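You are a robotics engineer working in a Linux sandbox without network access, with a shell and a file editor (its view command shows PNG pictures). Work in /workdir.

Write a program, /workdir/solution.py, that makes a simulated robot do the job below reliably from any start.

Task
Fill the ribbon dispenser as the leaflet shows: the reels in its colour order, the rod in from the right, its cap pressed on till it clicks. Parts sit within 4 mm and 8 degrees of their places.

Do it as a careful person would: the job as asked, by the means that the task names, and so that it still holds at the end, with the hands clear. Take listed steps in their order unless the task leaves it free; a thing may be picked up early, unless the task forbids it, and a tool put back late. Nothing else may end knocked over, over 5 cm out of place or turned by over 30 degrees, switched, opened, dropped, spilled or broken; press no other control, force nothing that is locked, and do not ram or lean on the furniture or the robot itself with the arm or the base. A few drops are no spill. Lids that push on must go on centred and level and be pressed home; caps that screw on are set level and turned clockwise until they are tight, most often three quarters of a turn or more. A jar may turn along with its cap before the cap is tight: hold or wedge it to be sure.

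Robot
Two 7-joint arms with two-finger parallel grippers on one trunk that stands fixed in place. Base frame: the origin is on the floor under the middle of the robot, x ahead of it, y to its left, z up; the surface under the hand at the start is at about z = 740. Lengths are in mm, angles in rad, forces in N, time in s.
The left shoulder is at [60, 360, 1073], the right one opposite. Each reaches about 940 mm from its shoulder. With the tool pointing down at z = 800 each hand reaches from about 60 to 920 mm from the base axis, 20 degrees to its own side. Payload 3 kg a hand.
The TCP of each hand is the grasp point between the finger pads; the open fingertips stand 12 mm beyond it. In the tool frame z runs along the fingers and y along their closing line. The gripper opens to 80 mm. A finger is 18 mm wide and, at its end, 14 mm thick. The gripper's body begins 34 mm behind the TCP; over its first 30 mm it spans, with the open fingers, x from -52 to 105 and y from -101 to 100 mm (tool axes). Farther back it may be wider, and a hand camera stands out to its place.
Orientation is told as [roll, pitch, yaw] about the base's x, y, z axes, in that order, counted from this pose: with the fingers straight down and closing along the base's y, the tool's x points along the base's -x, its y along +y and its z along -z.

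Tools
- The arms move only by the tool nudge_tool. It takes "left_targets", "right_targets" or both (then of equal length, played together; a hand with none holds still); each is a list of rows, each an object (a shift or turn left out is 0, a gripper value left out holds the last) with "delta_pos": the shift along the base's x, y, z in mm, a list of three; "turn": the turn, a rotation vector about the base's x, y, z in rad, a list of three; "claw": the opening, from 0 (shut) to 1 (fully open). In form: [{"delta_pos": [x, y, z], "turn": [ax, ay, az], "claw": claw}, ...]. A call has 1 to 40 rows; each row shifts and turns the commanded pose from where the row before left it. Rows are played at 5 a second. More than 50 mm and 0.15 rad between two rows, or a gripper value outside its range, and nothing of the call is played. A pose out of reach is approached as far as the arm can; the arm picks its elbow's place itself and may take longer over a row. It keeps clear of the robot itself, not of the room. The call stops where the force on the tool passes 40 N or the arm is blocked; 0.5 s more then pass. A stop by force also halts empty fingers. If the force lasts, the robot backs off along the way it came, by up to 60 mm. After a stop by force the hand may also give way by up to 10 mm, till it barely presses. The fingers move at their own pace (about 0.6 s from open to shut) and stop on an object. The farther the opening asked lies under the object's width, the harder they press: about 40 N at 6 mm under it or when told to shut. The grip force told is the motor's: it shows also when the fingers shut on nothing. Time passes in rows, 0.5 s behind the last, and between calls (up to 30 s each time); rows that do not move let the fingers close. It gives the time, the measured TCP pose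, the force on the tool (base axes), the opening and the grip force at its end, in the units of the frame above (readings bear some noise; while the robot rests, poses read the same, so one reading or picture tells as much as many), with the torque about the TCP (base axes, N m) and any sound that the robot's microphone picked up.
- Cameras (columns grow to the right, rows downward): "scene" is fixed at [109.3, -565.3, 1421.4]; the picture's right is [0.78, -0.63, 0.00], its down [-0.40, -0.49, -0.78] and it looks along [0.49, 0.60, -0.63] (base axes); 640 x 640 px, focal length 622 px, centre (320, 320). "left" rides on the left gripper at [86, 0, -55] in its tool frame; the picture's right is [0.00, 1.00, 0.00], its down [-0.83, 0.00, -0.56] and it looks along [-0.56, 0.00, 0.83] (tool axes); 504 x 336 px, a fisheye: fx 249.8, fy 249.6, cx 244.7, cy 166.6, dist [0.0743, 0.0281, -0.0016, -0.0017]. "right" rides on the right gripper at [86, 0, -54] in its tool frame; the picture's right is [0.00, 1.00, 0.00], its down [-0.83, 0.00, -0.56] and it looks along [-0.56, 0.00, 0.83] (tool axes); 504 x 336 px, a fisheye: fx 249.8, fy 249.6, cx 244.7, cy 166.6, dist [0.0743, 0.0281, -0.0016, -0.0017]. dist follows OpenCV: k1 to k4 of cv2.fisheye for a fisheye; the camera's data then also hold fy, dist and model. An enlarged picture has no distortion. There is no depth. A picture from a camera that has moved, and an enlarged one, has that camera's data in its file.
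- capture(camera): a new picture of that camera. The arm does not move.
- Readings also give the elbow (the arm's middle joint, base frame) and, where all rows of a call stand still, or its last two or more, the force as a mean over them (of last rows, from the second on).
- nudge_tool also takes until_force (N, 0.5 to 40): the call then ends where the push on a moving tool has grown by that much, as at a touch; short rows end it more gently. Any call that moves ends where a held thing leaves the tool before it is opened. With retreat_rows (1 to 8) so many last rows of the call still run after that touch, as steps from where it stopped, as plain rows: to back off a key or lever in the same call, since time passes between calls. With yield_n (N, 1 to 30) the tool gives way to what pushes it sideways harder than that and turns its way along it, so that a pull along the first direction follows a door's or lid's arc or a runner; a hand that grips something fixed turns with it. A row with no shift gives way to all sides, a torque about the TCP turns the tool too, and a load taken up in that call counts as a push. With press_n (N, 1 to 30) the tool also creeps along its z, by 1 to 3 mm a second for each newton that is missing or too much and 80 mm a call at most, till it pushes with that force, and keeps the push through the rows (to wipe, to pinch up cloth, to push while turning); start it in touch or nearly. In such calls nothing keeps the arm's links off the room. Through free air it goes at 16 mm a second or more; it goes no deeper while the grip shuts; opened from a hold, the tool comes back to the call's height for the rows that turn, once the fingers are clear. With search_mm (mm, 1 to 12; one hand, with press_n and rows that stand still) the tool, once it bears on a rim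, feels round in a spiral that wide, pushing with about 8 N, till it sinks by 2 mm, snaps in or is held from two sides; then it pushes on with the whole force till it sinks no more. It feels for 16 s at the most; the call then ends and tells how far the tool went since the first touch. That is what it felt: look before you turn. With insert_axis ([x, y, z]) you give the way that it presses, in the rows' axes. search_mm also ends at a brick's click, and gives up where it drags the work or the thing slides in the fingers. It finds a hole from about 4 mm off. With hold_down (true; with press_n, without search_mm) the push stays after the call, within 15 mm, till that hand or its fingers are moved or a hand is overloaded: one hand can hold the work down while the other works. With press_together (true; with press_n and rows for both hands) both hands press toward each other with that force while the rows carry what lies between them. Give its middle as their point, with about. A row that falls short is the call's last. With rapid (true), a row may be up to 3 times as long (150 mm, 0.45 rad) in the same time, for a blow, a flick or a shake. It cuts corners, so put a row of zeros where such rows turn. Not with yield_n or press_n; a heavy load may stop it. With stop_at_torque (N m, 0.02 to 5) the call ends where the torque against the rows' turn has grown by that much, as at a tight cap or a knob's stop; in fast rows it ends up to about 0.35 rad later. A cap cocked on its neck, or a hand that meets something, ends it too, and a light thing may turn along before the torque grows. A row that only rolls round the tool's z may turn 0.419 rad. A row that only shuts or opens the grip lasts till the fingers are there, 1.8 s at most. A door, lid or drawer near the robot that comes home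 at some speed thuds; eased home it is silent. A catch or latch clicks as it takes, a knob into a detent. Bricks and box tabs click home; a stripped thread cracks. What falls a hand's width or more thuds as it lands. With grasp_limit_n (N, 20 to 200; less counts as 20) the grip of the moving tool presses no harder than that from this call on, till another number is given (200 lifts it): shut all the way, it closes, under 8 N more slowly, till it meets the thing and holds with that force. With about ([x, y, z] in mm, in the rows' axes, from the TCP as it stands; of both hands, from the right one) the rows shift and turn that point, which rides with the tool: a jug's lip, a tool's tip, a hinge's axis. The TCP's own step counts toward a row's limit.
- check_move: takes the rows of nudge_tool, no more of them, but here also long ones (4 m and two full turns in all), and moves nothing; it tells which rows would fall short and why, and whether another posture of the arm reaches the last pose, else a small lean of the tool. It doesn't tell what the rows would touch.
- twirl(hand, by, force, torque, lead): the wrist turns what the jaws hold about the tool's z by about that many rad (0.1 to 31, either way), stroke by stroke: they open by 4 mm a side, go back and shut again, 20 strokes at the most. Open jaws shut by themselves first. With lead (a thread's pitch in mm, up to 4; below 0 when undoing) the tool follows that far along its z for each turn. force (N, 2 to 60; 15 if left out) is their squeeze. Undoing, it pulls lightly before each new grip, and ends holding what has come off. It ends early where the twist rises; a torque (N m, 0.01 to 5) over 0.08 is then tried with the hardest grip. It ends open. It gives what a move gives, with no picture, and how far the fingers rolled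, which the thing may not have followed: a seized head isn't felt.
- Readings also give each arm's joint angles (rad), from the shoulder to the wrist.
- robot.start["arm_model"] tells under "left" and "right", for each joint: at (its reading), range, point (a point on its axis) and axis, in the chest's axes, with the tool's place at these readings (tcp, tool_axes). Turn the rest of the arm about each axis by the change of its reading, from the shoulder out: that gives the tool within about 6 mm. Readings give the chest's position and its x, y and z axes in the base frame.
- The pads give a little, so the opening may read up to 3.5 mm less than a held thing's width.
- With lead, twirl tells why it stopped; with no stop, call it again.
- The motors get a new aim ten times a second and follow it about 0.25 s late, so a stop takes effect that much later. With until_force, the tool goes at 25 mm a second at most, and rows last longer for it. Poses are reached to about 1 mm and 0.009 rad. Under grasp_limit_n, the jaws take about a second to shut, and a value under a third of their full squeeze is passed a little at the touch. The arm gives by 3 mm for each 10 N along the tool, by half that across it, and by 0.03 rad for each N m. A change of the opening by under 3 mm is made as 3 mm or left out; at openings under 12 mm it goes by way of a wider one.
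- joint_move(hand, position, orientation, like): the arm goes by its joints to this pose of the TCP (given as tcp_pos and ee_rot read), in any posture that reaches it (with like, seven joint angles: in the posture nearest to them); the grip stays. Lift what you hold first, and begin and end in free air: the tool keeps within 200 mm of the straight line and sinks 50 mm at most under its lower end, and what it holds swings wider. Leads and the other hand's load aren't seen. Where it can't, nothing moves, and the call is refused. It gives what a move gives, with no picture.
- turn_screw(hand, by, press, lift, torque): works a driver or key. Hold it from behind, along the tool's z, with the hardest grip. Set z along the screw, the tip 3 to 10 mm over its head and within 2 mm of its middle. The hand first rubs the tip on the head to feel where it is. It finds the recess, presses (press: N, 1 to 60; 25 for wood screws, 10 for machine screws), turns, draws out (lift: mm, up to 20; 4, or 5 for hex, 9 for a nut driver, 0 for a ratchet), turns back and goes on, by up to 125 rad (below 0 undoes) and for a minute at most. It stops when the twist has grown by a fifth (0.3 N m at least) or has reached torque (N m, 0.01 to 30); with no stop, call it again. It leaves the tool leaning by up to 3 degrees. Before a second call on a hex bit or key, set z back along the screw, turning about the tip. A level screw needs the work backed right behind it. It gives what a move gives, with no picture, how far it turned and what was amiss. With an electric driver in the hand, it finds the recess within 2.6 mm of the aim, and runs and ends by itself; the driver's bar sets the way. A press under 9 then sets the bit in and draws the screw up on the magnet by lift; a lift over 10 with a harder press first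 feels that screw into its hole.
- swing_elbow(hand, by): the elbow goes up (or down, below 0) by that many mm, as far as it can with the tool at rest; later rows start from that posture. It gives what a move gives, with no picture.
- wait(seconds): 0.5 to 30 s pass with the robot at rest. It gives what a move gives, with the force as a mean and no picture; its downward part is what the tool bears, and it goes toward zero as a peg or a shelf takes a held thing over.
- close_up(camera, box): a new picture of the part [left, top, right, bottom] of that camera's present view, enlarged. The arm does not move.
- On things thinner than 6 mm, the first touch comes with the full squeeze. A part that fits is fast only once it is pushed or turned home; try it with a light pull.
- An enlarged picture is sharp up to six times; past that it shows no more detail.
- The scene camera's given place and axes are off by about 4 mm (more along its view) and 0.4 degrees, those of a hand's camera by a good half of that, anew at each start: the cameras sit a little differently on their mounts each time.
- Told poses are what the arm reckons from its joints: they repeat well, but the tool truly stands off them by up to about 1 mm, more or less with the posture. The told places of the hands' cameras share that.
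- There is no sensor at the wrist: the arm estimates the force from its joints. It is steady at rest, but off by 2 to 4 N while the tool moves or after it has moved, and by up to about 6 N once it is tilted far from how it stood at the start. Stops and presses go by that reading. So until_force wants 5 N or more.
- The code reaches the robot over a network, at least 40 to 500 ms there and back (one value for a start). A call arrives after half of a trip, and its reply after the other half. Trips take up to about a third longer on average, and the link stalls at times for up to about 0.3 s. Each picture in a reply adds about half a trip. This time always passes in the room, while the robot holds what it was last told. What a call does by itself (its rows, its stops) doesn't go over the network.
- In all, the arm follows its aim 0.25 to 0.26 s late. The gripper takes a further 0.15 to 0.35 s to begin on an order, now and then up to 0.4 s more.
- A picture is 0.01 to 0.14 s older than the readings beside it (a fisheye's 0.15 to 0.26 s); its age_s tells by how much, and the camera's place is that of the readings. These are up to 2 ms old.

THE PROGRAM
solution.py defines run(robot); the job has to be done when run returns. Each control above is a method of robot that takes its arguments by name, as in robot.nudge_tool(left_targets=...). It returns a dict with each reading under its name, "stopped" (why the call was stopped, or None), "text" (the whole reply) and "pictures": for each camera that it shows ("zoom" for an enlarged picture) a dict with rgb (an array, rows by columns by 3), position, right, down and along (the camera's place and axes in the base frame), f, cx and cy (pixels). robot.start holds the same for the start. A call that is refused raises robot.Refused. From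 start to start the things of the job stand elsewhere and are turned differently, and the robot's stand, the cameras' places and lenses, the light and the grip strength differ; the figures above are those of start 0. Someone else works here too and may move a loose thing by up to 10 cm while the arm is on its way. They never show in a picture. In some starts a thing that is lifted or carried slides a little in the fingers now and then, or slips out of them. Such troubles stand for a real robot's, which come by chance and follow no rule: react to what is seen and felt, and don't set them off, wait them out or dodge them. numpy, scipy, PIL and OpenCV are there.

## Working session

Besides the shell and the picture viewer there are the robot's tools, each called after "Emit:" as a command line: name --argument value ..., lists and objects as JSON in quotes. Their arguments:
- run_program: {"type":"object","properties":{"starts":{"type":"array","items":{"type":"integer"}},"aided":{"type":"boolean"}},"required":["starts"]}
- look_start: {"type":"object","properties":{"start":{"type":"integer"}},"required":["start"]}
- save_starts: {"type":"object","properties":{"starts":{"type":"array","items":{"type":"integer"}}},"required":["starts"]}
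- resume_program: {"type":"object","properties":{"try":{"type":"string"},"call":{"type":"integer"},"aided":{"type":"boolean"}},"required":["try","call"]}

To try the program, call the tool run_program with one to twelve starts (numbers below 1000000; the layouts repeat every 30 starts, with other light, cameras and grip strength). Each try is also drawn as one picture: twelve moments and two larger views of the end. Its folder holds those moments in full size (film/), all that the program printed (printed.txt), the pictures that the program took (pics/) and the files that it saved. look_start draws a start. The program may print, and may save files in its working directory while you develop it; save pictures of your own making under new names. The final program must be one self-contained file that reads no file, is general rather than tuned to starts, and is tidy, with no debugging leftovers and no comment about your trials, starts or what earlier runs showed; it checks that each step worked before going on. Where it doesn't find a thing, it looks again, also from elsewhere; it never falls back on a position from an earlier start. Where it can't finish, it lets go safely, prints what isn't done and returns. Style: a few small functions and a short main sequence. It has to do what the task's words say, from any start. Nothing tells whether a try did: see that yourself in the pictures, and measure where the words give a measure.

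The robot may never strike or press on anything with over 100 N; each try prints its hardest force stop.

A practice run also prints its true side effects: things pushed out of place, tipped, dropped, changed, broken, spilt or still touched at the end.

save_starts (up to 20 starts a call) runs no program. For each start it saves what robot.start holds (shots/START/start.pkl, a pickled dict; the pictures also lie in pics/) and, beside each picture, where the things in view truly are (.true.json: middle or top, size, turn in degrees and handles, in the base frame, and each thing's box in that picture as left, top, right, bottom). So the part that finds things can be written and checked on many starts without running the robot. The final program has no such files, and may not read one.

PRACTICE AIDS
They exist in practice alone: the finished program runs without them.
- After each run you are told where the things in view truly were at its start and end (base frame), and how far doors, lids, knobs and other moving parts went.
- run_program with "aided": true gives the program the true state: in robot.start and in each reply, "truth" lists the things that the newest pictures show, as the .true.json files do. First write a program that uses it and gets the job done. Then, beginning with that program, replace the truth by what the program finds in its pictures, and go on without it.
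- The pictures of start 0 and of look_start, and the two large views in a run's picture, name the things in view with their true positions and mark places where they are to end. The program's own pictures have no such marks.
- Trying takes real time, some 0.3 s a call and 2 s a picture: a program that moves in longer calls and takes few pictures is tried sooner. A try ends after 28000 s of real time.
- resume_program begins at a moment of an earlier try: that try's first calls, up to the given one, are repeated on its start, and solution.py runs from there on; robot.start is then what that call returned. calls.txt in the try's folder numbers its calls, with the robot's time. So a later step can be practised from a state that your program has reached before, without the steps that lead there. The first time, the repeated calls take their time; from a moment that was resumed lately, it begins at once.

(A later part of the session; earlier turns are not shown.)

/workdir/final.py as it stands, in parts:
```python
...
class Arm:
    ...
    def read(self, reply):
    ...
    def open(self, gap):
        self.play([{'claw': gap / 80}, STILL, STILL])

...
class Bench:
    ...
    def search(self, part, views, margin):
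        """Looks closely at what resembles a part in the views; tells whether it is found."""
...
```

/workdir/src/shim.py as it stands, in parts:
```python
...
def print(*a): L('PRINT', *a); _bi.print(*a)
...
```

```bash
cd /workdir && sed -n 238,256p runs/022_start24/log.txt | cut -c1-250; echo; sed -n 305,380p runs/022_start24/log.txt | cut -c1-200
```

```text
[377 t656 cpu43] untwist left [0.784, 0.433, -0.035, 1.686, -0.311, 0.777, 0.949] [0.054, -0.194, 0.021, 2.428, 0.007, 0.904, 0.072] None
[378 t656 cpu43] PLAN blue reel right hand [ 663.1 -216.4  765.1   60.2  -28.     0. ] to [ 623.2 -225.6  777.1  -60.    62.     0. ] regrasp w 56
[381 t663 cpu43] watch right ok pic 381 reel blue q 0.88 at [ 663.8 -216.4  758.6  -32.5    0.2   90. ] moved 1.0 err [-0.2 -0.4  0.6] (y160.0 t0)
[385 t669 cpu43]   aim [ 0.3  0.4 -0.6] [ 0.1 -0.  -0.2]
[386 t672 cpu43]   feel left 0.0 [0.3 0.2 0. ] F [ 2.6 -1.6  0.5]
[387 t674 cpu43]   aim [-0.  -0.1  0.1] [ 0.  -0.  -0.1]
[388 t675 cpu43] took blue reel gap 54.9 [ 663.3 -217.3  765.2   60.2  -28.    -0.1]
[389 t683 cpu44] MISHAP in fit the blue reel slipped from the fingers
[389 t683 cpu44] PRINT Mishap: the blue reel slipped from the fingers
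[389 t683 cpu44] locate blue reel
[391 t684 cpu44] nudge_tool ['right_targets'] stopped in row 3 (right hand): the held thing left the tool; the commanded pose is now the measured one ('right', [623.8, -225.0, 850.9], [2.0, 0.1, 0.1], 0.0)
[391 t684 cpu44] MISHAP in find_fallen stopped in row 3 (right hand): the held thing left the tool; the commanded pose is now the measured one
[391 t684 cpu44] MISHAP in locate stopped in row 3 (right hand): the held thing left the tool; the commanded pose is now the measured one
[391 t684 cpu44] MISHAP in fit stopped in row 3 (right hand): the held thing left the tool; the commanded pose is now the measured one
[391 t684 cpu44] PRINT Mishap: stopped in row 3 (right hand): the held thing left the tool; the commanded pose is now the measured one
[391 t684 cpu44] locate blue reel
[394 t689 cpu44] watch right ok pic 394 dispenser white q 0.93 at [609.4 -75.6 747.8   0.2   0.    0. ] moved 2.4 err [-0.6  0.4 -0.2] (y-90.0 t0)
[399 t700 cpu44] untwist right [1.576, 0.483, -1.21, 1.967, 0.021, 1.051, 1.695] [-0.12, -0.154, -0.12, 2.384, -0.023, 0.916, -0.227] None
[414 t721 cpu61] FALLEN True [  13.9 -144.8   27.8   32.9   57.6 -179.2] err [-0.2  0.6 -0.4] (y32.0 t90)

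[482 t858 cpu62] untwist left [0.693, 0.565, 0.147, 1.478, -0.403, 0.876, 1.037] [0.047, -0.195, 0.026, 2.431, 0.009, 0.901, 0.066] None
[483 t858 cpu62] PLAN rod right hand [ 485.4 -361.9  765.   -89.9   45.    -0.1] to [ 611.7 -167.8  783.6  -89.2   45.     0. ] final w 22
[486 t866 cpu63] watch right ok pic 486 rod wood q 0.89 at [ 484.9 -354.4  763.2    0.     0.1    0.3] moved 1.1 err [-0.1 -0.4 -0.3] (y-87.0 t90)
[488 t869 cpu63]   aim [ 0.2 -0.3 -0.3] [ 0.2 -0.  -0.1]
[489 t872 cpu63]   feel left 0.0 [0.  0.5 0. ] F [ 1.5 -1.8  0.9]
[492 t876 cpu63]   aim [-0.4  0.1  0.1] [ 0.2 -0.  -0.2]
[493 t878 cpu63] took rod gap 20.5 [ 484.6 -362.4  765.2  -89.9   45.    -0.1]
[495 t882 cpu63] watch right ok pic 495 dispenser white q 0.90 at [609.1 -75.5 748.2   0.2   0.    0. ] moved 2.1 err [-0.9  0.5  0.2] (y-90.0 t0)
[496 t882 cpu63] hold pic 496 rod wood q 0.78 at [ 611.9 -190.   842.1    0.3    0.4   -0.1] moved 1.2 err [-0.5 -0.  -0. ] (y6.0 t90)
[496 t882 cpu63]   grip [  0.5  -8.4   1.5 -89.3  45.1   0. ] gap 20.5
[499 t891 cpu63] hold pic 499 rod wood q 0.84 at [ 609.8 -344.5  782.     0.1   -0.3   -0.5] moved 0.7 err [-0.3  0.5 -0.7] (y25.0 t90)
[499 t891 cpu63]   grip [  0.5  -8.    1.1 -89.5  45.4   0. ] gap 20.5
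[500 t891 cpu63] watch left ok pic 500 dispenser white q 0.83 at [612.1 -75.1 748.    1.   -0.1  -0. ] moved 4.0 err [ 2.1  0.9 -0. ] (y-90.0 t0)
[501 t891 cpu63] rod pic 501 rod wood q 0.75 at [ 614.2 -343.8  782.9    0.1   -0.3   -0.5] moved 1.3 err [4.  1.2 0.3] (y25.0 t90)
[505 t897 cpu63]   aim [0.  0.8 0.5] [-0.1  0.2 -0.3]
[506 t899 cpu63]   feel left 0.0 [-0.  -0.8 -0.5] F [ 0.  -1.6  2.2]
[507 t899 cpu63] watch left ok pic 507 dispenser white q 0.85 at [612.1 -75.  747.9   0.9  -0.   -0. ] moved 0.1 err [ 2.1  1.  -0.1] (y-90.0 t0)
[508 t899 cpu63] rod pic 508 rod wood q 0.76 at [ 616.4 -329.6  781.4    1.1   -0.4    0. ] moved 0.4 err [3.9 0.4 0.4] (y-52.0 t90)
[512 t905 cpu63]   aim [-0.4 -0.3  0.1] [-0.3 -0.2  0.2]
[513 t907 cpu63]   feel left 0.0 [0.  0.  0.5] F [ 1.  -1.3  0.6]
[514 t907 cpu63] watch left ok pic 514 dispenser white q 0.84 at [611.8 -74.8 747.9   0.7  -0.1   0. ] moved 0.7 err [ 2.8  1.2 -0.1] (y-90.0 t0)
[515 t907 cpu63] rod pic 515 rod wood q 0.78 at [ 616.  -314.1  782.4    1.1    0.3   -0.1] moved 0.8 err [4.5 0.9 0.2] (y-12.0 t90)
[516 t909 cpu63]   aim [-0.1 -0.4  0.3] [ 0.1  0.2 -0. ]
[517 t911 cpu63]   feel left 0.0 [-0.5  0.3 -0.1] F [ 1.1 -0.4  0.6]
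[518 t911 cpu63] watch left ok pic 518 dispenser white q 0.82 at [610.9 -74.6 747.8  -0.   -0.1   0. ] moved 1.9 err [ 2.9  1.4 -0.2] (y-91.0 t0)
[519 t911 cpu63] rod pic 519 rod wood q 0.75 at [ 613.9 -292.1  781.5    0.9   -0.4   -0.1] moved 0.5 err [4.5 0.9 0.4] (y-42.0 t90)
[523 t917 cpu63]   aim [0.1 0.9 0.2] [-0.3 -0.1 -0.2]
[524 t920 cpu63]   feel left 0.0 [-0.8 -0.6 -0.3] F [ 1.5 -0.6 -0.5]
[525 t920 cpu63] watch left ok pic 525 dispenser white q 0.85 at [610.4 -74.5 747.7  -0.3  -0.    0. ] moved 0.8 err [ 2.4  1.5 -0.3] (y-91.0 t0)
[526 t920 cpu63] rod pic 526 rod wood q 0.74 at [ 610.  -270.   781.4   -0.2   -0.1    0.3] moved 0.4 err [ 4.3  1.  -0.2] (y-46.0 t89)
[528 t923 cpu63]   aim [ 0.2  0.1 -0.3] [-0.2 -0.  -0.2]
[529 t925 cpu63]   feel left 0.0 [ 0.3 -0.1 -0.2] F [ 0.9 -0.8  1.8]
[530 t925 cpu63] watch left ok pic 530 dispenser white q 0.84 at [610.4 -74.6 747.8  -0.4  -0.    0. ] moved 0.3 err [ 2.4  1.4 -0.2] (y-91.0 t0)
[531 t925 cpu64] rod pic 531 rod wood q 0.70 at [ 609.9 -247.9  781.4   -0.3   -0.4    0.3] moved 1.1 err [ 4.4  0.1 -0.2] (y-61.0 t89)
[535 t931 cpu64]   aim [-0.3  0.4  0.2] [ 0.  -0.1  0.1]
[536 t934 cpu64]   feel left 0.0 [0.1 0.  0. ] F [ 1.9 -2.4  1.2]
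[537 t934 cpu64] watch left ok pic 537 dispenser white q 0.83 at [609.9 -74.5 747.7  -0.8  -0.    0. ] moved 1.0 err [ 2.8  0.5 -0.3] (y-91.0 t0)
[538 t934 cpu64] rod pic 538 rod wood q 0.71 at [ 609.3 -225.5  782.    -0.3   -0.1   -0.2] moved 0.4 err [ 3.8  0.5 -0.3] (y-14.0 t90)
[542 t940 cpu64]   aim [0.1 0.8 0.5] [-0.3  0.1 -0.1]
[543 t942 cpu64]   feel left 0.0 [-0.9 -0.3  0.1] F [ 1.6 -1.1  1.2]
[544 t942 cpu64] watch left ok pic 544 dispenser white q 0.86 at [609.4 -74.3 747.7  -1.   -0.    0. ] moved 0.8 err [ 2.4  0.7 -0.3] (y-92.0 t0)
[545 t944 cpu64]   aim [-0.  -0.1  0.2] [0.3 0.1 0.2]
[546 t946 cpu64]   feel left 0.0 [-0.4  0.2  0.2] F [ 1.5 -0.7  1. ]
[547 t946 cpu64] watch left ok pic 547 dispenser white q 0.86 at [608.5 -73.9 747.7  -0.8  -0.    0. ] moved 1.4 err [ 2.4  1.1 -0.3] (y-92.0 t0)
[548 t948 cpu64]   aim [ 0.3  0.2 -0.2] [ 0.1 -0.1  0. ]
[549 t950 cpu64]   feel left 0.0 [-0.3 -0.4 -0.1] F [ 1.1 -1.5 -0.1]
[550 t950 cpu64] watch left ok pic 550 dispenser white q 0.38 0.83 0.81 0.80 at [606.9 -54.8 747.8  -0.6  -0.1   0. ] moved 7.9 err [ 1.9  1.2 -0.2] (y-91.0 t0)
[551 t950 cpu64] check_hold pic 551 rod wood q 0.23 0.29 0.28 0.25 at [ 606.1 -161.2  772.7   -0.5    0.2  -12.3] moved 9.3 err [  3.7  -3.  -27.6] (y-48.0 t89)
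[551 t950 cpu64] MISHAP in check_hold the rod does not sit in the fingers as it should
[551 t950 cpu64] MISHAP in fit the rod does not sit in the fingers as it should
[551 t950 cpu64] PRINT Mishap: the rod does not sit in the fingers as it should
[552 t954 cpu64]   feel left 0.0 [ 0.5  0.5 -0.6] F [ 2.1 -1.6  0.4]
[553 t956 cpu64]   feel left 0.0 [0.4 0.5 0.8] F [0.5 0.7 0.6]
[554 t958 cpu64]   feel left 0.0 [-0.2 -0.  -0.2] F [1.5 1.  2.4]
[555 t960 cpu64]   feel left 0.0 [ 0.5 -0.   0. ] F [ 0.6 -1.1 -0.2]
[556 t962 cpu64]   feel left 0.0 [ 0.2  0.4 -0.1] F [0.9 0.1 0.9]
[557 t964 cpu64]   feel left 0.0 [-0.3 -0.6 -0.3] F [ 1.4 -0.9  0.3]
[558 t966 cpu64]   feel left 0.0 [0.5 0.7 0.7] F [ 1.7 -0.2  1.8]
[559 t968 cpu64]   feel left 0.0 [ 0.1 -0.5 -0.2] F [1.3 0.  1. ]
[561 t974 cpu64] hold pic 561 rod wood q 0.86 at [ 602.4 -322.6  778.5  119.2    0.2    0.8] moved 4.9 err [-0.2 -0.2  0.5] (y95.0 t89)
[561 t974 cpu64]   grip [ -0.1  -8.6   1.5 -89.9  44.7   0. ] gap 20.5
[561 t974 cpu64] PRINT While putting down: the rod has turned in the fingers
[562 t976 cpu64] nudge_tool ['right_targets'] stopped in row 8 (right hand): the force on the tool changed by as much as was asked; the commanded pose now l ('right', [609.5, -318.4, 763.1], [1.2, -0.
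[562 t976 cpu64]   feel left 23.1 [-0.5  0.1 23.1] F [ 1.2 -0.5  0.7]
[562 t976 cpu64] release [ 609.5 -318.4  763.1   29.1   45.5   -0.3] F [ 1.2 -0.5  0.7]
[564 t980 cpu64] locate rod
[565 t980 cpu64] watch right ok pic 565 rod wood q 0.92 at [ 601.5 -322.6  758.9  119.3    0.3   -2.4] moved 11.8 err [-0.1 -0.2 -0.4] (y163.0 t92)
[567 t985 cpu65] untwist left [0.38, 0.185, 0.553, 2.089, -0.81, 0.726, 1.491] [0.052, -0.195, 0.021, 2.431, 0.005, 0.906, 0.068] None
[568 t985 cpu65] PLAN rod right hand [ 608.5 -318.6  764.3   29.1   45.    -0.3] to [ 606.  -146.9  783.8  -90.6   45.     0. ] final w 22
[571 t988 cpu65] watch right ok pic 571 rod wood q 0.93 at [ 601.6 -322.6  758.4  119.3    0.2   -2.3] moved 7.1 err [-0.  -0.1 -0.8] (y163.0 t92)
[572 t990 cpu65]   aim [-0.   0.1 -0.3] [ 0.   0.3 -0. ]
[573 t994 cpu65]   feel left 0.0 [-0.7  0.1  0.1] F [1.1 1.7 1.2]
[577 t999 cpu65]   aim [-0.6  0.1  0.1] [ 0.   0.2 -0. ]
[578 t1000 cpu65] took rod gap 20.3 [ 607.9 -318.6  763.5   29.1   45.2   -0.3]
[580 t1007 cpu65] watch right ok pic 580 dispenser white q 0.85 at [604.5 -55.8 748.   -1.1   0.   -0. ] moved 3.1 err [-0.5  0.2 -0. ] (y-91.0 t0)
[581 t1007 cpu65] hold pic 581 rod wood q 0.90 at [ 606.  -168.4  842.7   -0.7    0.4   -4.1] moved 11.0 err [-0.2  0.4  0.9] (y138.0 t95)
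```

```bash
cd /workdir && grep -n -B12 -A16 "MISHAP in check_hold" runs/022_start23/log.txt | cut -c1-220; echo ======; grep -n -B40 -A26 "While putting" runs/022_start28/log.txt | cut -c1-220
```

```text
235-[347 t574 cpu26]   feel left 6.1 [0.8 0.  6. ] F [-3.4 -0.3 -0.3]
236-[347 t574 cpu26] release [ 604.6 -166.2  778.6  -60.    60.8    0.2] F [-3.4 -0.3 -0.3]
237-[349 t577 cpu26] locate blue reel
238-[352 t582 cpu26] watch right ok pic 352 reel blue q 0.76 at [ 603.5 -159.4  776.7 -150.1    4.7    0.1] moved 3.5 err [-0.5  0.6  0.7] (y30.0 t90)
239-[353 t582 cpu26] PLAN blue reel right hand [ 603.5 -159.4  804.7   29.9   -0.    -0. ] to [559.8 -52.8 810.6   0.2  -0.    0. ] final w 20
240-[356 t588 cpu26] watch right ok pic 356 reel blue q 0.72 0.72 0.48 0.46 at [ 603.4 -159.5  777.2   29.8   -3.1   -0.2] moved 0.7 err [-0.6  0.5  1.2] (y30.0 t90)
241-[360 t593 cpu26]   aim [ 0.6 -0.   0.1] [0.2 0.  0.1]
242-[361 t597 cpu26]   feel left 0.0 [ 0.3  0.4 -0.4] F [-1.6 -0.5  0. ]
243-[365 t602 cpu26]   aim [0.2 0.3 0.2] [-0.3  0.1  0.1]
244-[366 t604 cpu26] took blue reel gap 19.6 [ 603.6 -159.2  805.4   30.    -0.     0.1]
245-[369 t610 cpu26] watch right ok pic 369 dispenser white q 0.95 at [559.6 -24.6 748.    0.2  -0.    0. ] moved 0.7 err [-0.4  0.4  0. ] (y-90.0 t0)
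246-[370 t610 cpu27] check_hold pic 370 reel blue q 0.44 0.45 0.45 0.44 at [559.8 -52.6 842.4   0.3  34.3  -0.2] moved 0.6 err [-1.2  0.4  0.4] (y0.0 t90)
247:[370 t610 cpu27] MISHAP in check_hold the blue reel does not sit in the fingers as it should
248-[370 t610 cpu27] MISHAP in fit the blue reel does not sit in the fingers as it should
249-[370 t610 cpu27] PRINT Mishap: the blue reel does not sit in the fingers as it should
250-[372 t613 cpu27] hold pic 372 reel blue q 0.60 0.59 0.59 0.55 at [460.3 -80.1 795.9   0.    3.3  -0.4] moved 0.6 err [-0.7 -0.1  0.9] (y0.0 t90)
251-[372 t613 cpu27]   grip [ 0.2 -0.3 28.5 -0.  -0.   0.9] gap 19.6
252-[374 t618 cpu27] nudge_tool ['right_targets'] stopped in row 15 (right hand): the force on the tool changed by as much as was asked; the commanded pose now  ('right', [460.3, -80.4, 805.1], [-0.1, -1.6, 0.3], 19.6)
253-[374 t618 cpu27]   feel left 5.5 [0.2 0.1 5.5] F [-0.1 -1.6  0.3]
254-[374 t618 cpu27] release [460.3 -80.4 805.1  -0.5  -0.5   1.1] F [-0.1 -1.6  0.3]
255-[376 t621 cpu27] locate blue reel
256-[377 t621 cpu27] watch right ok pic 377 reel blue q 0.48 0.76 0.73 0.42 at [452.7 -79.3 776.8  -0.5  11.   -0. ] moved 1.5 err [-0.3  0.7  0.8] (y-1.0 t90)
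257-[378 t621 cpu27] PLAN blue reel right hand [452.6 -79.3 804.8  -0.5  -0.3  -0. ] to [559.7 -52.1 810.    0.2  -0.    0. ] final w 20
258-[381 t625 cpu28] watch right ok pic 381 reel blue q 0.75 0.75 0.74 0.64 at [452.6 -79.2 776.6  -0.4  13.5  -0. ] moved 0.4 err [-0.4  0.8  0.6] (y-1.0 t90)
259-[384 t630 cpu28]   aim [ 0.  -0.3  0. ] [ 0.4  0.2 -0.2]
260-[385 t633 cpu28]   feel left 0.0 [0.1 0.3 0.3] F [ 0.1 -0.9  0.1]
261-[388 t637 cpu28]   aim [-0.1 -0.3  0.2] [-0.  -0.2 -0. ]
262-[389 t639 cpu28] took blue reel gap 19.6 [452.5 -79.4 804.8  -0.5  -0.5   0. ]
263-[392 t643 cpu28] watch right ok pic 392 dispenser white q 0.95 at [559.8 -24.6 747.9   0.2  -0.    0. ] moved 0.2 err [-0.3  0.4 -0.1] (y-90.0 t0)
======
321-[467 t743 cpu28] watch left ok pic 467 dispenser white q 0.90 at [ 512.2 -122.7  748.9    0.1   -0.1    0. ] moved 0.3 err [1.1 0.3 0.9] (y-90.0 t0)
322-[468 t743 cpu28] rod pic 468 rod wood q 0.74 at [ 513.  -295.   782.8    0.4    0.1    0.1] moved 0.2 err [2.4 0.  0.9] (y-169.0 t90)
323-[469 t744 cpu28]   aim [-0.3 -0.2  0.3] [ 0.2  0.1 -0.3]
324-[470 t747 cpu28]   feel left 0.0 [-0.1  0.2  0.2] F [-0.7  0.3 -0.3]
325-[471 t747 cpu28] watch left ok pic 471 dispenser white q 0.89 at [ 512.1 -122.7  748.9   -0.1   -0.1    0. ] moved 0.3 err [2.  0.3 0.9] (y-90.0 t0)
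326-[472 t747 cpu28] rod pic 472 rod wood q 0.69 at [ 512.3 -273.5  782.9   -0.2   -0.3    0. ] moved 0.5 err [2.6 0.5 0.9] (y-179.0 t90)
327-[476 t752 cpu28]   aim [-0.6  0.1  0. ] [0.  0.  0.3]
328-[477 t754 cpu28]   feel left 0.0 [ 0.5  0.  -0.2] F [-1.   1.3  0.6]
329-[478 t754 cpu29] watch left ok pic 478 dispenser white q 0.90 at [ 511.9 -122.7  748.8   -0.2   -0.1    0. ] moved 0.5 err [1.8 0.3 0.8] (y-90.0 t0)
330-[482 t759 cpu29]   aim [-0.1 -0.  -0.4] [-0.2 -0.2  0.2]
331-[483 t762 cpu29]   feel left 0.0 [ 0.1  0.1 -0.3] F [ 0.9 -0.3  0.5]
332-[484 t762 cpu29] watch left ok pic 484 dispenser white q 0.90 at [ 511.8 -122.7  748.9   -0.2   -0.1    0. ] moved 0.1 err [1.8 0.3 0.9] (y-90.0 t0)
333-[487 t765 cpu29]   aim [-0.2  0.  -0.1] [-0.3  0.5  0. ]
334-[488 t768 cpu29]   feel left 0.0 [ 0.4 -0.4 -0.3] F [-1.4  1.2 -0.2]
335-[489 t768 cpu29] watch left ok pic 489 dispenser white q 0.90 at [ 511.6 -122.6  748.8   -0.1   -0.1    0. ] moved 0.4 err [1.6 0.4 0.8] (y-90.0 t0)
336-[490 t769 cpu29]   aim [-0.4 -0.   0. ] [0.1 0.1 0.3]
337-[491 t770 cpu29]   feel left 0.0 [0.2 0.5 0.1] F [-0.8 -0.8 -0.1]
338-[492 t770 cpu29] watch left ok pic 492 dispenser white q 0.89 at [ 511.5 -120.8  748.9    0.    -0.1    0. ] moved 1.9 err [1.5 0.2 0.9] (y-90.0 t0)
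339-[492 t770 cpu29] release [ 509.9 -212.3  784.3  -89.9   44.6    0.3] F [-0.8 -0.8 -0.1]
340-[494 t773 cpu29] locate dispenser
341-[495 t773 cpu29] watch right ok pic 495 dispenser white q 0.91 at [ 510.4 -120.4  748.6   -0.3    0.    -0.1] moved 1.5 err [0.4 0.6 0.6] (y-90.0 t0)
342-[495 t773 cpu29] locate rod
343-[496 t773 cpu29] watch right ok pic 496 rod wood q 0.90 at [ 510.4 -204.1  782.4    0.1   -0.1    2.5] moved 7.3 err [0.2 0.8 5. ] (y180.0 t90)
344-[496 t773 cpu29] SEATED rod [  0.4 -83.8  33.9   0.4  -0.    2.5] apart 7.3
345-[498 t778 cpu29] untwist right [-0.005, -0.145, 0.093, 2.456, 0.981, 1.023, 1.033] [-0.213, -0.117, -0.124, 2.344, -0.021, 0.918, -0.328] None
346-[499 t778 cpu29] PLAN cap left hand [385.  -34.5 765.   -0.2 -29.   -0. ] to [510.8 -28.8 782.6  89.7  61.    0. ] final w 22
347-[502 t783 cpu29] watch left ok pic 502 cap black q 0.97 at [385.7 -35.2 758.4 -80.5  -0.1  90. ] moved 1.4 err [ 0.7 -0.2  1.4] (y-76.0 t0)
348-[503 t784 cpu29]   aim [ 0.   0.1 -0.4] [ 0.3 -0.4  0. ]
349-[504 t788 cpu29]   feel left 0.0 [-0.1 -0.3  0.3] F [ 0.7  2.1 -0.1]
350-[507 t791 cpu29]   aim [0.1 0.  0.2] [-0.2  0.5 -0.1]
351-[508 t793 cpu29] took cap gap 21.1 [385.8 -35.2 766.1  -0.4 -28.5   0. ]
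352-[510 t800 cpu29] watch left ok pic 510 dispenser white q 0.91 at [ 510.3 -122.6  749.    -0.3    0.    -0. ] moved 2.3 err [ 0.4 -1.6  1. ] (y-90.0 t0)
353-[511 t800 cpu29] hold pic 511 cap black q 0.73 at [511.2 -17.3 843.3   0.    1.1  -3.2] moved 2.0 err [ 0.2 -1.3  1.3] (y0.0 t90)
354-[511 t800 cpu29]   grip [-0.   9.1 -0.3 89.3 58.1 -0.3] gap 21.1
355-[515 t810 cpu29] watch right FAIL pic 515 rod wood q 0.46 at [ 510.3 -203.5  783.9    0.5    0.1    4.5] moved 7.3 err [-0.5  1.3  9.1] (y180.0 t90)
356-[515 t810 cpu29] MISHAP in take the rod has moved
357-[515 t810 cpu29] MISHAP in fit the rod has moved
358-[515 t810 cpu29] PRINT Mishap: the rod has moved
359-[517 t815 cpu30] hold pic 517 cap black q 0.82 at [560.1 180.1 780.2 -60.8   0.2   3.5] moved 1.3 err [0.1 0.1 2.2] (y-60.0 t87)
360-[517 t815 cpu30]   grip [ 0.3  8.9 -1.8 89.7 61.5 -0.4] gap 21.1
361:[517 t815 cpu30] PRINT While putting down: the cap has turned in the fingers
362-[518 t817 cpu30] nudge_tool ['left_targets'] stopped in row 6 (left hand): the force on the tool changed by as much as was asked; the commanded pose now li ('left', [568.3, 183.3, 769.3], [0.8, 0.3, 2.0], 21.1)
363-[518 t817 cpu30]   feel left 29.3 [ 0.2 -0.9 29.3] F [0.8 0.3 2. ]
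364-[518 t817 cpu30] release [568.3 183.3 769.3  28.9  58.   -0.3] F [0.8 0.3 2. ]
365-[520 t820 cpu30] locate cap
366-[521 t820 cpu30] watch left ok pic 521 cap black q 0.90 at [559.1 180.9 761.  -62.   19.6  -0. ] moved 10.0 err [ 0.1 -0.1  2. ] (y-61.0 t90)
367-[523 t824 cpu30] untwist right [-0.01, -0.141, 0.093, 2.454, 0.981, 1.028, 1.033] [-0.215, -0.115, -0.122, 2.342, -0.014, 0.916, -0.326] None
368-[524 t824 cpu30] PLAN cap left hand [565.7 184.4 764.2  28.1  45.    0.1] to [510.8 -31.  786.   89.7  45.    0. ] final w 22
369-[527 t829 cpu30] watch left ok pic 527 cap black q 0.88 at [559.4 181.1 760.3 -61.4   1.3   1.2] moved 1.0 err [0.4 0.1 1.3] (y-61.0 t90)
370-[530 t832 cpu30]   aim [ 0.2 -0.1  0. ] [ 0.2 -0.   0.1]
371-[531 t836 cpu30]   feel left 0.0 [-0.1 -0.4 -0.1] F [2.4 0.1 2.5]
372-[535 t840 cpu30]   aim [0.6 0.2 0. ] [-0.1 -0.2 -0.3]
373-[536 t842 cpu30] took cap gap 21.1 [565.9 185.6 764.   28.5  44.8  -0.3]
374-[538 t846 cpu31] watch left ok pic 538 dispenser white q 0.94 at [ 509.9 -122.4  748.8   -0.3    0.     0. ] moved 0.5 err [-0.1 -1.4  0.8] (y-90.0 t0)
375-[539 t846 cpu31] hold pic 539 cap black q 0.64 0.63 0.62 0.55 at [510.6 -17.1 844.1  -0.3   0.5   3.2] moved 1.7 err [ 0.6 -0.1  1.1] (y-1.0 t90)
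376-[539 t846 cpu31]   grip [ 0.2  6.7  2.8 89.6 47.9 -0.4] gap 21.1
377-[543 t856 cpu31] watch right ok pic 543 rod wood q 0.64 at [ 510.4 -203.9  782.6   -0.2    0.     3.3] moved 3.2 err [0.7 1.  6.2] (y180.0 t90)
378-[545 t858 cpu31]   aim [0.1 0.1 0.3] [-0.1 -0.2 -0. ]
379-[546 t862 cpu31]   feel left 0.0 [-0.2  0.2  0.6] F [-1.7  0.8 -1.3]
380-[547 t863 cpu31]   aim [-0.1  0.1  0.2] [-0.1 -0.1 -0.1]
381-[548 t865 cpu31] took rod gap 20.5 [ 510.3 -211.8  784.7  -90.3   44.9   -0.2]
382-[549 t865 cpu31] watch left ok pic 549 dispenser white q 0.94 at [ 510.5 -122.3  749.2   -0.1    0.    -0.1] moved 0.8 err [ 0.5 -1.2  1.2] (y-90.0 t0)
383-[550 t865 cpu31] hold pic 550 cap black q 0.73 at [510.8 -17.8 782.   -0.3   0.8  -0.7] moved 0.2 err [0.8 0.2 0. ] (y-1.0 t93)
384-[550 t865 cpu31]   grip [ 0.2  6.6  2.8 89.7 47.4 -0.4] gap 21.1
385-[554 t870 cpu31]   aim [0.4 0.6 0.7] [-0.   0.   0.3]
386-[555 t875 cpu31] nudge_tool ['left_targets'] stopped in row 21 (left hand): the force on the tool changed by as much as was asked; the commanded pose now l ('left', [511.9, -31.2, 786.1], [0.8, 3.0, 1.5], 21.1)
387-[555 t875 cpu31]   feel left 8.4 [1.1 8.4 0.1] F [0.8 3.  1.5]
```

```bash
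cd /workdir && cat > t27.py <<'EOF'
import re,glob,sys,numpy as np
from collections import defaultdict
np.set_printoptions(precision=2,suppress=True,linewidth=200)
H=defaultdict(list); S=defaultdict(list); W=defaultdict(list); J=[]
for g in sys.argv[1:]:
  for f in sorted(glob.glob(f'runs/{g}/log.txt')):
    L=open(f).read().split('\n'); ph=0
    for i,l in enumerate(L):
        m=re.search(r'hold pic \d+ (\w+ \w+) q ([\d. ]+) at',l)
        if m: H[m[1]].append(max(map(float,m[2].split())))
        m=re.search(r'watch \w+ \w+ pic \d+ (\w+ \w+) q ([\d. ]+) at',l)
        if m: (S if 'SEATED' in L[i+1] else W)[m[1]].append(max(map(float,m[2].split())))
        if 'PLAN rod' in l: ph=1
        if 'SEATED rod' in l: ph=0
        m=re.search(r'watch left \w+ pic \d+ dispenser.* at \[(.*?)\] moved ([\d.]+)',l)
        if m and ph and float(m[2])>3.5 and 'grip' not in L[i-1]: J.append((f,l[:150]))
for n,D in ('hold',H),('seated',S),('watch',W):
    for k,v in D.items(): print(n,k,len(v),np.sort(v)[:6],'med %.2f'%np.median(v))
for j in J: print(*j)
EOF
python t27.py '019*' '022*'; python ov.py 022_start28 496 515 543
```

```text
hold divider wood 99 [0.68 0.77 0.8  0.8  0.82 0.84] med 0.93
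hold reel red 44 [0.56 0.57 0.58 0.58 0.58 0.6 ] med 0.69
hold reel yellow 44 [0.52 0.56 0.58 0.59 0.6  0.6 ] med 0.70
hold reel green 44 [0.47 0.48 0.52 0.53 0.53 0.54] med 0.59
hold reel blue 43 [0.45 0.46 0.47 0.48 0.48 0.48] med 0.57
hold reel pink 42 [0.63 0.66 0.66 0.68 0.71 0.71] med 0.75
hold rod wood 46 [0.29 0.7  0.75 0.75 0.76 0.76] med 0.81
hold cap black 46 [0.61 0.64 0.66 0.67 0.68 0.68] med 0.74
seated divider wood 90 [0.87 0.88 0.89 0.89 0.89 0.89] med 0.92
seated reel red 22 [0.58 0.6  0.6  0.63 0.65 0.65] med 0.69
seated reel yellow 22 [0.65 0.68 0.7  0.72 0.72 0.73] med 0.75
seated reel green 21 [0.53 0.55 0.57 0.58 0.58 0.58] med 0.59
seated reel blue 21 [0.5  0.52 0.54 0.55 0.55 0.56] med 0.58
seated reel pink 21 [0.65 0.67 0.68 0.69 0.71 0.74] med 0.76
seated rod wood 21 [0.9  0.91 0.91 0.91 0.91 0.92] med 0.93
seated cap black 9 [0.8  0.81 0.82 0.83 0.84 0.86] med 0.84
watch dispenser white 796 [0.26 0.28 0.28 0.3  0.33 0.53] med 0.87
watch divider wood 368 [0.09 0.11 0.12 0.19 0.27 0.27] med 0.86
watch reel red 106 [0. 0. 0. 0. 0. 0.] med 0.85
watch reel yellow 96 [0.72 0.72 0.74 0.75 0.75 0.76] med 0.83
watch reel green 99 [0.   0.04 0.07 0.16 0.5  0.57] med 0.82
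watch reel blue 88 [0.68 0.68 0.68 0.69 0.7  0.7 ] med 0.87
watch reel pink 87 [0.75 0.76 0.76 0.77 0.77 0.77] med 0.83
watch rod wood 74 [0.31 0.32 0.34 0.36 0.4  0.46] med 0.87
watch cap black 98 [0.14 0.2  0.22 0.23 0.23 0.24] med 0.77
runs/019_start25/log.txt [513 t851 cpu40] watch left ok pic 513 dispenser white q 0.71 0.72 0.69 0.68 at [713.2  26.8 748.5   0.3  -0.    0. ] moved 6.2 err [1.1 0.7 0.5] (y-9
runs/019_start25/log.txt [517 t855 cpu40] watch left ok pic 517 dispenser white q 0.69 0.71 0.67 0.62 at [713.6  27.5 748.5  -0.1  -0.    0.1] moved 5.5 err [1.6 0.5 0.5] (y-9
runs/019_start26/log.txt [480 t905 cpu39] watch left ok pic 480 dispenser white q 0.57 0.58 0.58 0.53 at [714.   76.  748.5   1.   -0.    0. ] moved 20.4 err [ 1.  -1.   0.5] 
runs/019_start5/log.txt [490 t876 cpu38] watch left ok pic 490 dispenser white q 0.71 0.71 0.70 0.67 at [513.   76.  748.7   0.3  -0.    0. ] moved 10.4 err [ 0.  -1.   0.7] 
runs/022_start24/log.txt [550 t950 cpu64] watch left ok pic 550 dispenser white q 0.38 0.83 0.81 0.80 at [606.9 -54.8 747.8  -0.6  -0.1   0. ] moved 7.9 err [ 1.9  1.2 -0.2] (
runs/022_start24/log.txt [630 t1070 cpu66] watch left ok pic 630 dispenser white q 0.80 at [603.9 -51.3 747.8  -1.1  -0.1  -0. ] moved 3.7 err [ 2.8  0.7 -0.2] (y-92.0 t0)
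runs/022_start26/log.txt [505 t923 cpu33] watch left ok pic 505 dispenser white q 0.59 0.59 0.57 0.55 at [710.6  74.7 748.4  -0.5  -0.    0. ] moved 25.8 err [ 0.6 -0.3  0.4] 
```

View /workdir/v/m.png

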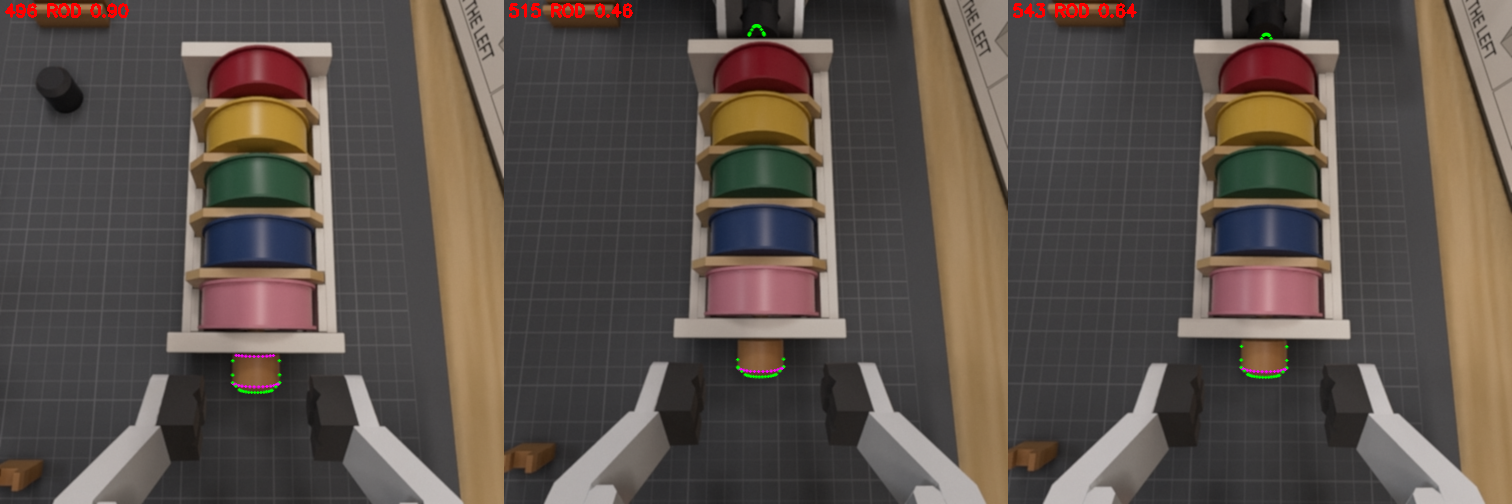

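```bash
cd /workdir && grep -n "watch.*dispenser" runs/022_start26/log.txt | cut -c1-170 | tail -22;  python ov.py 022_start26 $(grep "watch left.*dispenser" runs/022_start26/log.txt | tail -12 | sed -n '1p;5p;9p' | sed 's/.*pic \([0-9]*\).*/\1/')
```

```text
191:[296 t554 cpu25] watch left ok pic 296 dispenser white q 0.89 at [710.4  74.3 748.5  -0.1  -0.    0. ] moved 0.3 err [ 0.4 -0.7  0.5] (y-90.0 t0)
214:[329 t620 cpu26] watch left ok pic 329 dispenser white q 0.83 at [710.7  74.3 748.6  -0.1  -0.    0. ] moved 0.3 err [ 0.6 -0.7  0.6] (y-90.0 t0)
221:[339 t637 cpu27] watch left ok pic 339 dispenser white q 0.90 at [710.9  74.7 748.4  -0.1  -0.    0. ] moved 0.4 err [ 0.9 -0.3  0.4] (y-90.0 t0)
252:[384 t716 cpu28] watch right ok pic 384 dispenser white q 0.88 at [710.   74.6 748.    0.   -0.    0. ] moved 1.2 err [-0.  -0.4  0. ] (y-90.0 t0)
259:[393 t731 cpu28] watch right ok pic 393 dispenser white q 0.91 at [709.8  75.  748.1  -0.   -0.1   0. ] moved 0.5 err [-0.2 -0.   0.1] (y-90.0 t0)
283:[430 t805 cpu29] watch left ok pic 430 dispenser white q 0.77 at [710.5  74.8 748.4  -0.1  -0.    0. ] moved 0.8 err [ 0.5 -0.2  0.4] (y-90.0 t0)
290:[437 t817 cpu29] watch left ok pic 437 dispenser white q 0.87 at [710.5  74.7 748.3  -0.1  -0.    0. ] moved 0.1 err [ 0.5 -0.3  0.3] (y-90.0 t0)
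301:[450 t844 cpu30] watch right ok pic 450 dispenser white q 0.93 at [709.8  74.7 748.2   0.    0.    0. ] moved 0.9 err [-0.2 -0.3  0.2] (y-90.0 t0)
306:[455 t854 cpu30] watch left ok pic 455 dispenser white q 0.58 0.56 0.55 0.52 at [711.1  74.3 748.5  -0.1  -0.    0. ] moved 1.4 err [ 1.1 -0.7  0.5] (y-90.0 t0)
310:[462 t864 cpu30] watch left ok pic 462 dispenser white q 0.74 0.71 0.70 0.70 at [711.2  74.3 748.4  -0.1  -0.    0.1] moved 0.2 err [ 1.2 -0.7  0.4] (y-90.0 t0)
314:[469 t873 cpu31] watch left ok pic 469 dispenser white q 0.73 0.69 0.69 0.68 at [711.4  74.5 748.3   0.1  -0.    0. ] moved 0.4 err [ 1.4 -0.5  0.3] (y-90.0 t0)
318:[476 t882 cpu31] watch left ok pic 476 dispenser white q 0.78 at [711.4  74.5 748.3   0.   -0.    0. ] moved 0.1 err [ 1.4 -0.5  0.3] (y-90.0 t0)
322:[480 t888 cpu31] watch left ok pic 480 dispenser white q 0.68 0.67 0.65 0.64 at [711.3  74.6 748.4   0.   -0.    0. ] moved 0.1 err [ 1.3 -0.5  0.4] (y-90.0 t0)
326:[487 t897 cpu32] watch left ok pic 487 dispenser white q 0.61 0.59 0.57 0.31 at [711.   74.7 748.3  -0.1  -0.    0. ] moved 0.5 err [ 1.  -0.4  0.3] (y-90.0 t0)
330:[491 t902 cpu32] watch left ok pic 491 dispenser white q 0.74 0.71 0.71 0.69 at [711.1  74.6 748.4  -0.1  -0.    0. ] moved 0.1 err [ 1.1 -0.4  0.4] (y-90.0 t0)
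334:[498 t912 cpu32] watch left ok pic 498 dispenser white q 0.60 0.58 0.55 0.37 at [710.7  74.7 748.4  -0.4  -0.    0.1] moved 0.7 err [ 0.7 -0.3  0.4] (y-90.0 t0)
337:[502 t918 cpu32] watch left ok pic 502 dispenser white q 0.70 0.70 0.68 0.66 at [710.7  74.8 748.4  -0.4  -0.    0.1] moved 0.1 err [ 0.7 -0.2  0.4] (y-90.0 t0)
340:[505 t923 cpu33] watch left ok pic 505 dispenser white q 0.59 0.59 0.57 0.55 at [710.6  74.7 748.4  -0.5  -0.    0. ] moved 25.8 err [ 0.6 -0.3  0.4] (y-90.0 t0)
343:[511 t931 cpu33] watch left ok pic 511 dispenser white q 0.70 0.69 0.69 0.65 at [710.8  75.7 748.3  -0.4  -0.    0.1] moved 0.9 err [ 0.8 -0.3  0.3] (y-90.0 t0)
346:[514 t935 cpu33] watch right ok pic 514 dispenser white q 0.97 at [709.6  75.8 747.9  -0.4  -0.   -0. ] moved 1.2 err [-0.4 -0.2 -0.1] (y-90.0 t0)
357:[531 t968 cpu34] watch left ok pic 531 dispenser white q 0.94 at [709.7  74.9 748.6  -0.5   0.    0. ] moved 1.0 err [-0.3 -1.1  0.6] (y-90.0 t0)
365:[541 t988 cpu34] watch left ok pic 541 dispenser white q 0.92 at [709.8  74.9 749.1  -0.5  -0.   -0.1] moved 0.6 err [-0.2 -1.1  1.1] (y-90.0 t0)
```

View /workdir/v/m.png

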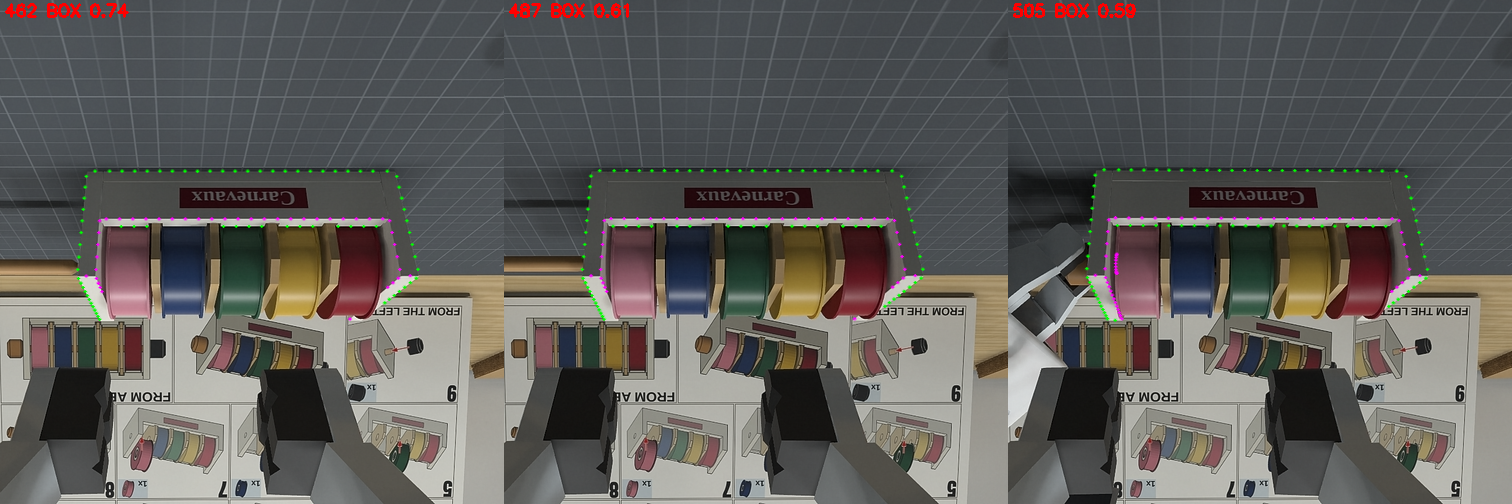

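```bash
cd /workdir && cat > t28.py <<'EOF'
import re,glob,sys,numpy as np
np.set_printoptions(precision=1,suppress=True,linewidth=200)
for g in sys.argv[1:]:
  for f in sorted(glob.glob(f'runs/{g}/log.txt')):
    ph=0; R=None; Ls=[]
    for l in open(f):
        if 'PLAN rod' in l: ph+=1
        if 'SEATED rod' in l: ph=9
        m=re.search(r'watch (\w+) \w+ pic \d+ dispenser.* at \[(.*?)\] moved ([\d.]+)',l)
        if m and ph==1:
            v=np.array(m[2].split(),float)[:4]
            if m[1]=='right' and not Ls: R=v
            elif m[1]=='left': Ls.append(v)
    if Ls: print(f[5:-8],'left-right',Ls[0]-R,'drift',Ls[-1]-Ls[0],len(Ls))
EOF
python t28.py '019*' '022*'
```

```text
019_start14 left-right [ 1.5 -0.8  0.1  0.1] drift [ 3.4  1.1 -0.1  1.1] 11
019_start16 left-right [1.7 0.8 1.1 0.1] drift [-1.2  1.4 -0.1  0.3] 11
019_start17 left-right [1.6 1.5 0.5 0.1] drift [0.  0.9 0.  0.3] 11
019_start19 left-right [-0.1  1.   0.1  0.2] drift [-1.   0.9  0.   0.3] 11
019_start22 left-right [ 0.  -0.9  0.2 -0.2] drift [2.2 0.5 0.1 1.3] 11
019_start25 left-right [ 2.  -0.1  0.3  0.1] drift [ 1.2  1.2 -0.2 -0.4] 11
019_start26 left-right [ 0.9 -0.2  0.7 -0.1] drift [ 1.7  1.7 -0.2  1.1] 11
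019_start3 left-right [ 1.  -0.9  0.4 -0.1] drift [0.  0.5 0.  0.1] 11
019_start5 left-right [ 0.7 -1.1  0.6 -0.2] drift [0.8 2.  0.  0.1] 11
019_start7 left-right [ 2.  -1.   0.9 -0.3] drift [1.7 2.1 0.1 0.3] 11
022_start11 left-right [0.6 0.9 0.5 0.4] drift [0.8 1.8 0.  0. ] 11
022_start13 left-right [1.9 0.8 0.8 0.1] drift [-0.5  0.9 -0.1 -0.3] 11
022_start18 left-right [ 1.1 -0.5  0.9  0.1] drift [0.4 1.5 0.  0.2] 11
022_start2 left-right [-0.4  0.2 -0.3  0. ] drift [0.4 1.1 1.3 0.1] 11
022_start20 left-right [0.8 0.5 0.4 0.1] drift [-2.2  2.1 -0.1 -0.7] 11
022_start23 left-right [ 1.  -0.8  0.4  0.1] drift [ 2.6  2.3 -0.1  1.7] 11
022_start24 left-right [ 3.   0.4 -0.2  0.8] drift [-5.2 20.3 -0.2 -1.6] 10
022_start26 left-right [ 1.3 -0.4  0.3 -0.1] drift [-0.3  1.4 -0.2 -0.3] 11
022_start27 left-right [ 2.2  1.3  0.9 -0.1] drift [1.3 1.5 0.  0.6] 11
022_start28 left-right [ 1.  -0.5  0.2  0.2] drift [-1.2  2.2  0.  -0.4] 11
022_start29 left-right [ 0.4  0.5  0.6 -0.1] drift [ 3.8  1.5 -0.1  0.8] 11
```

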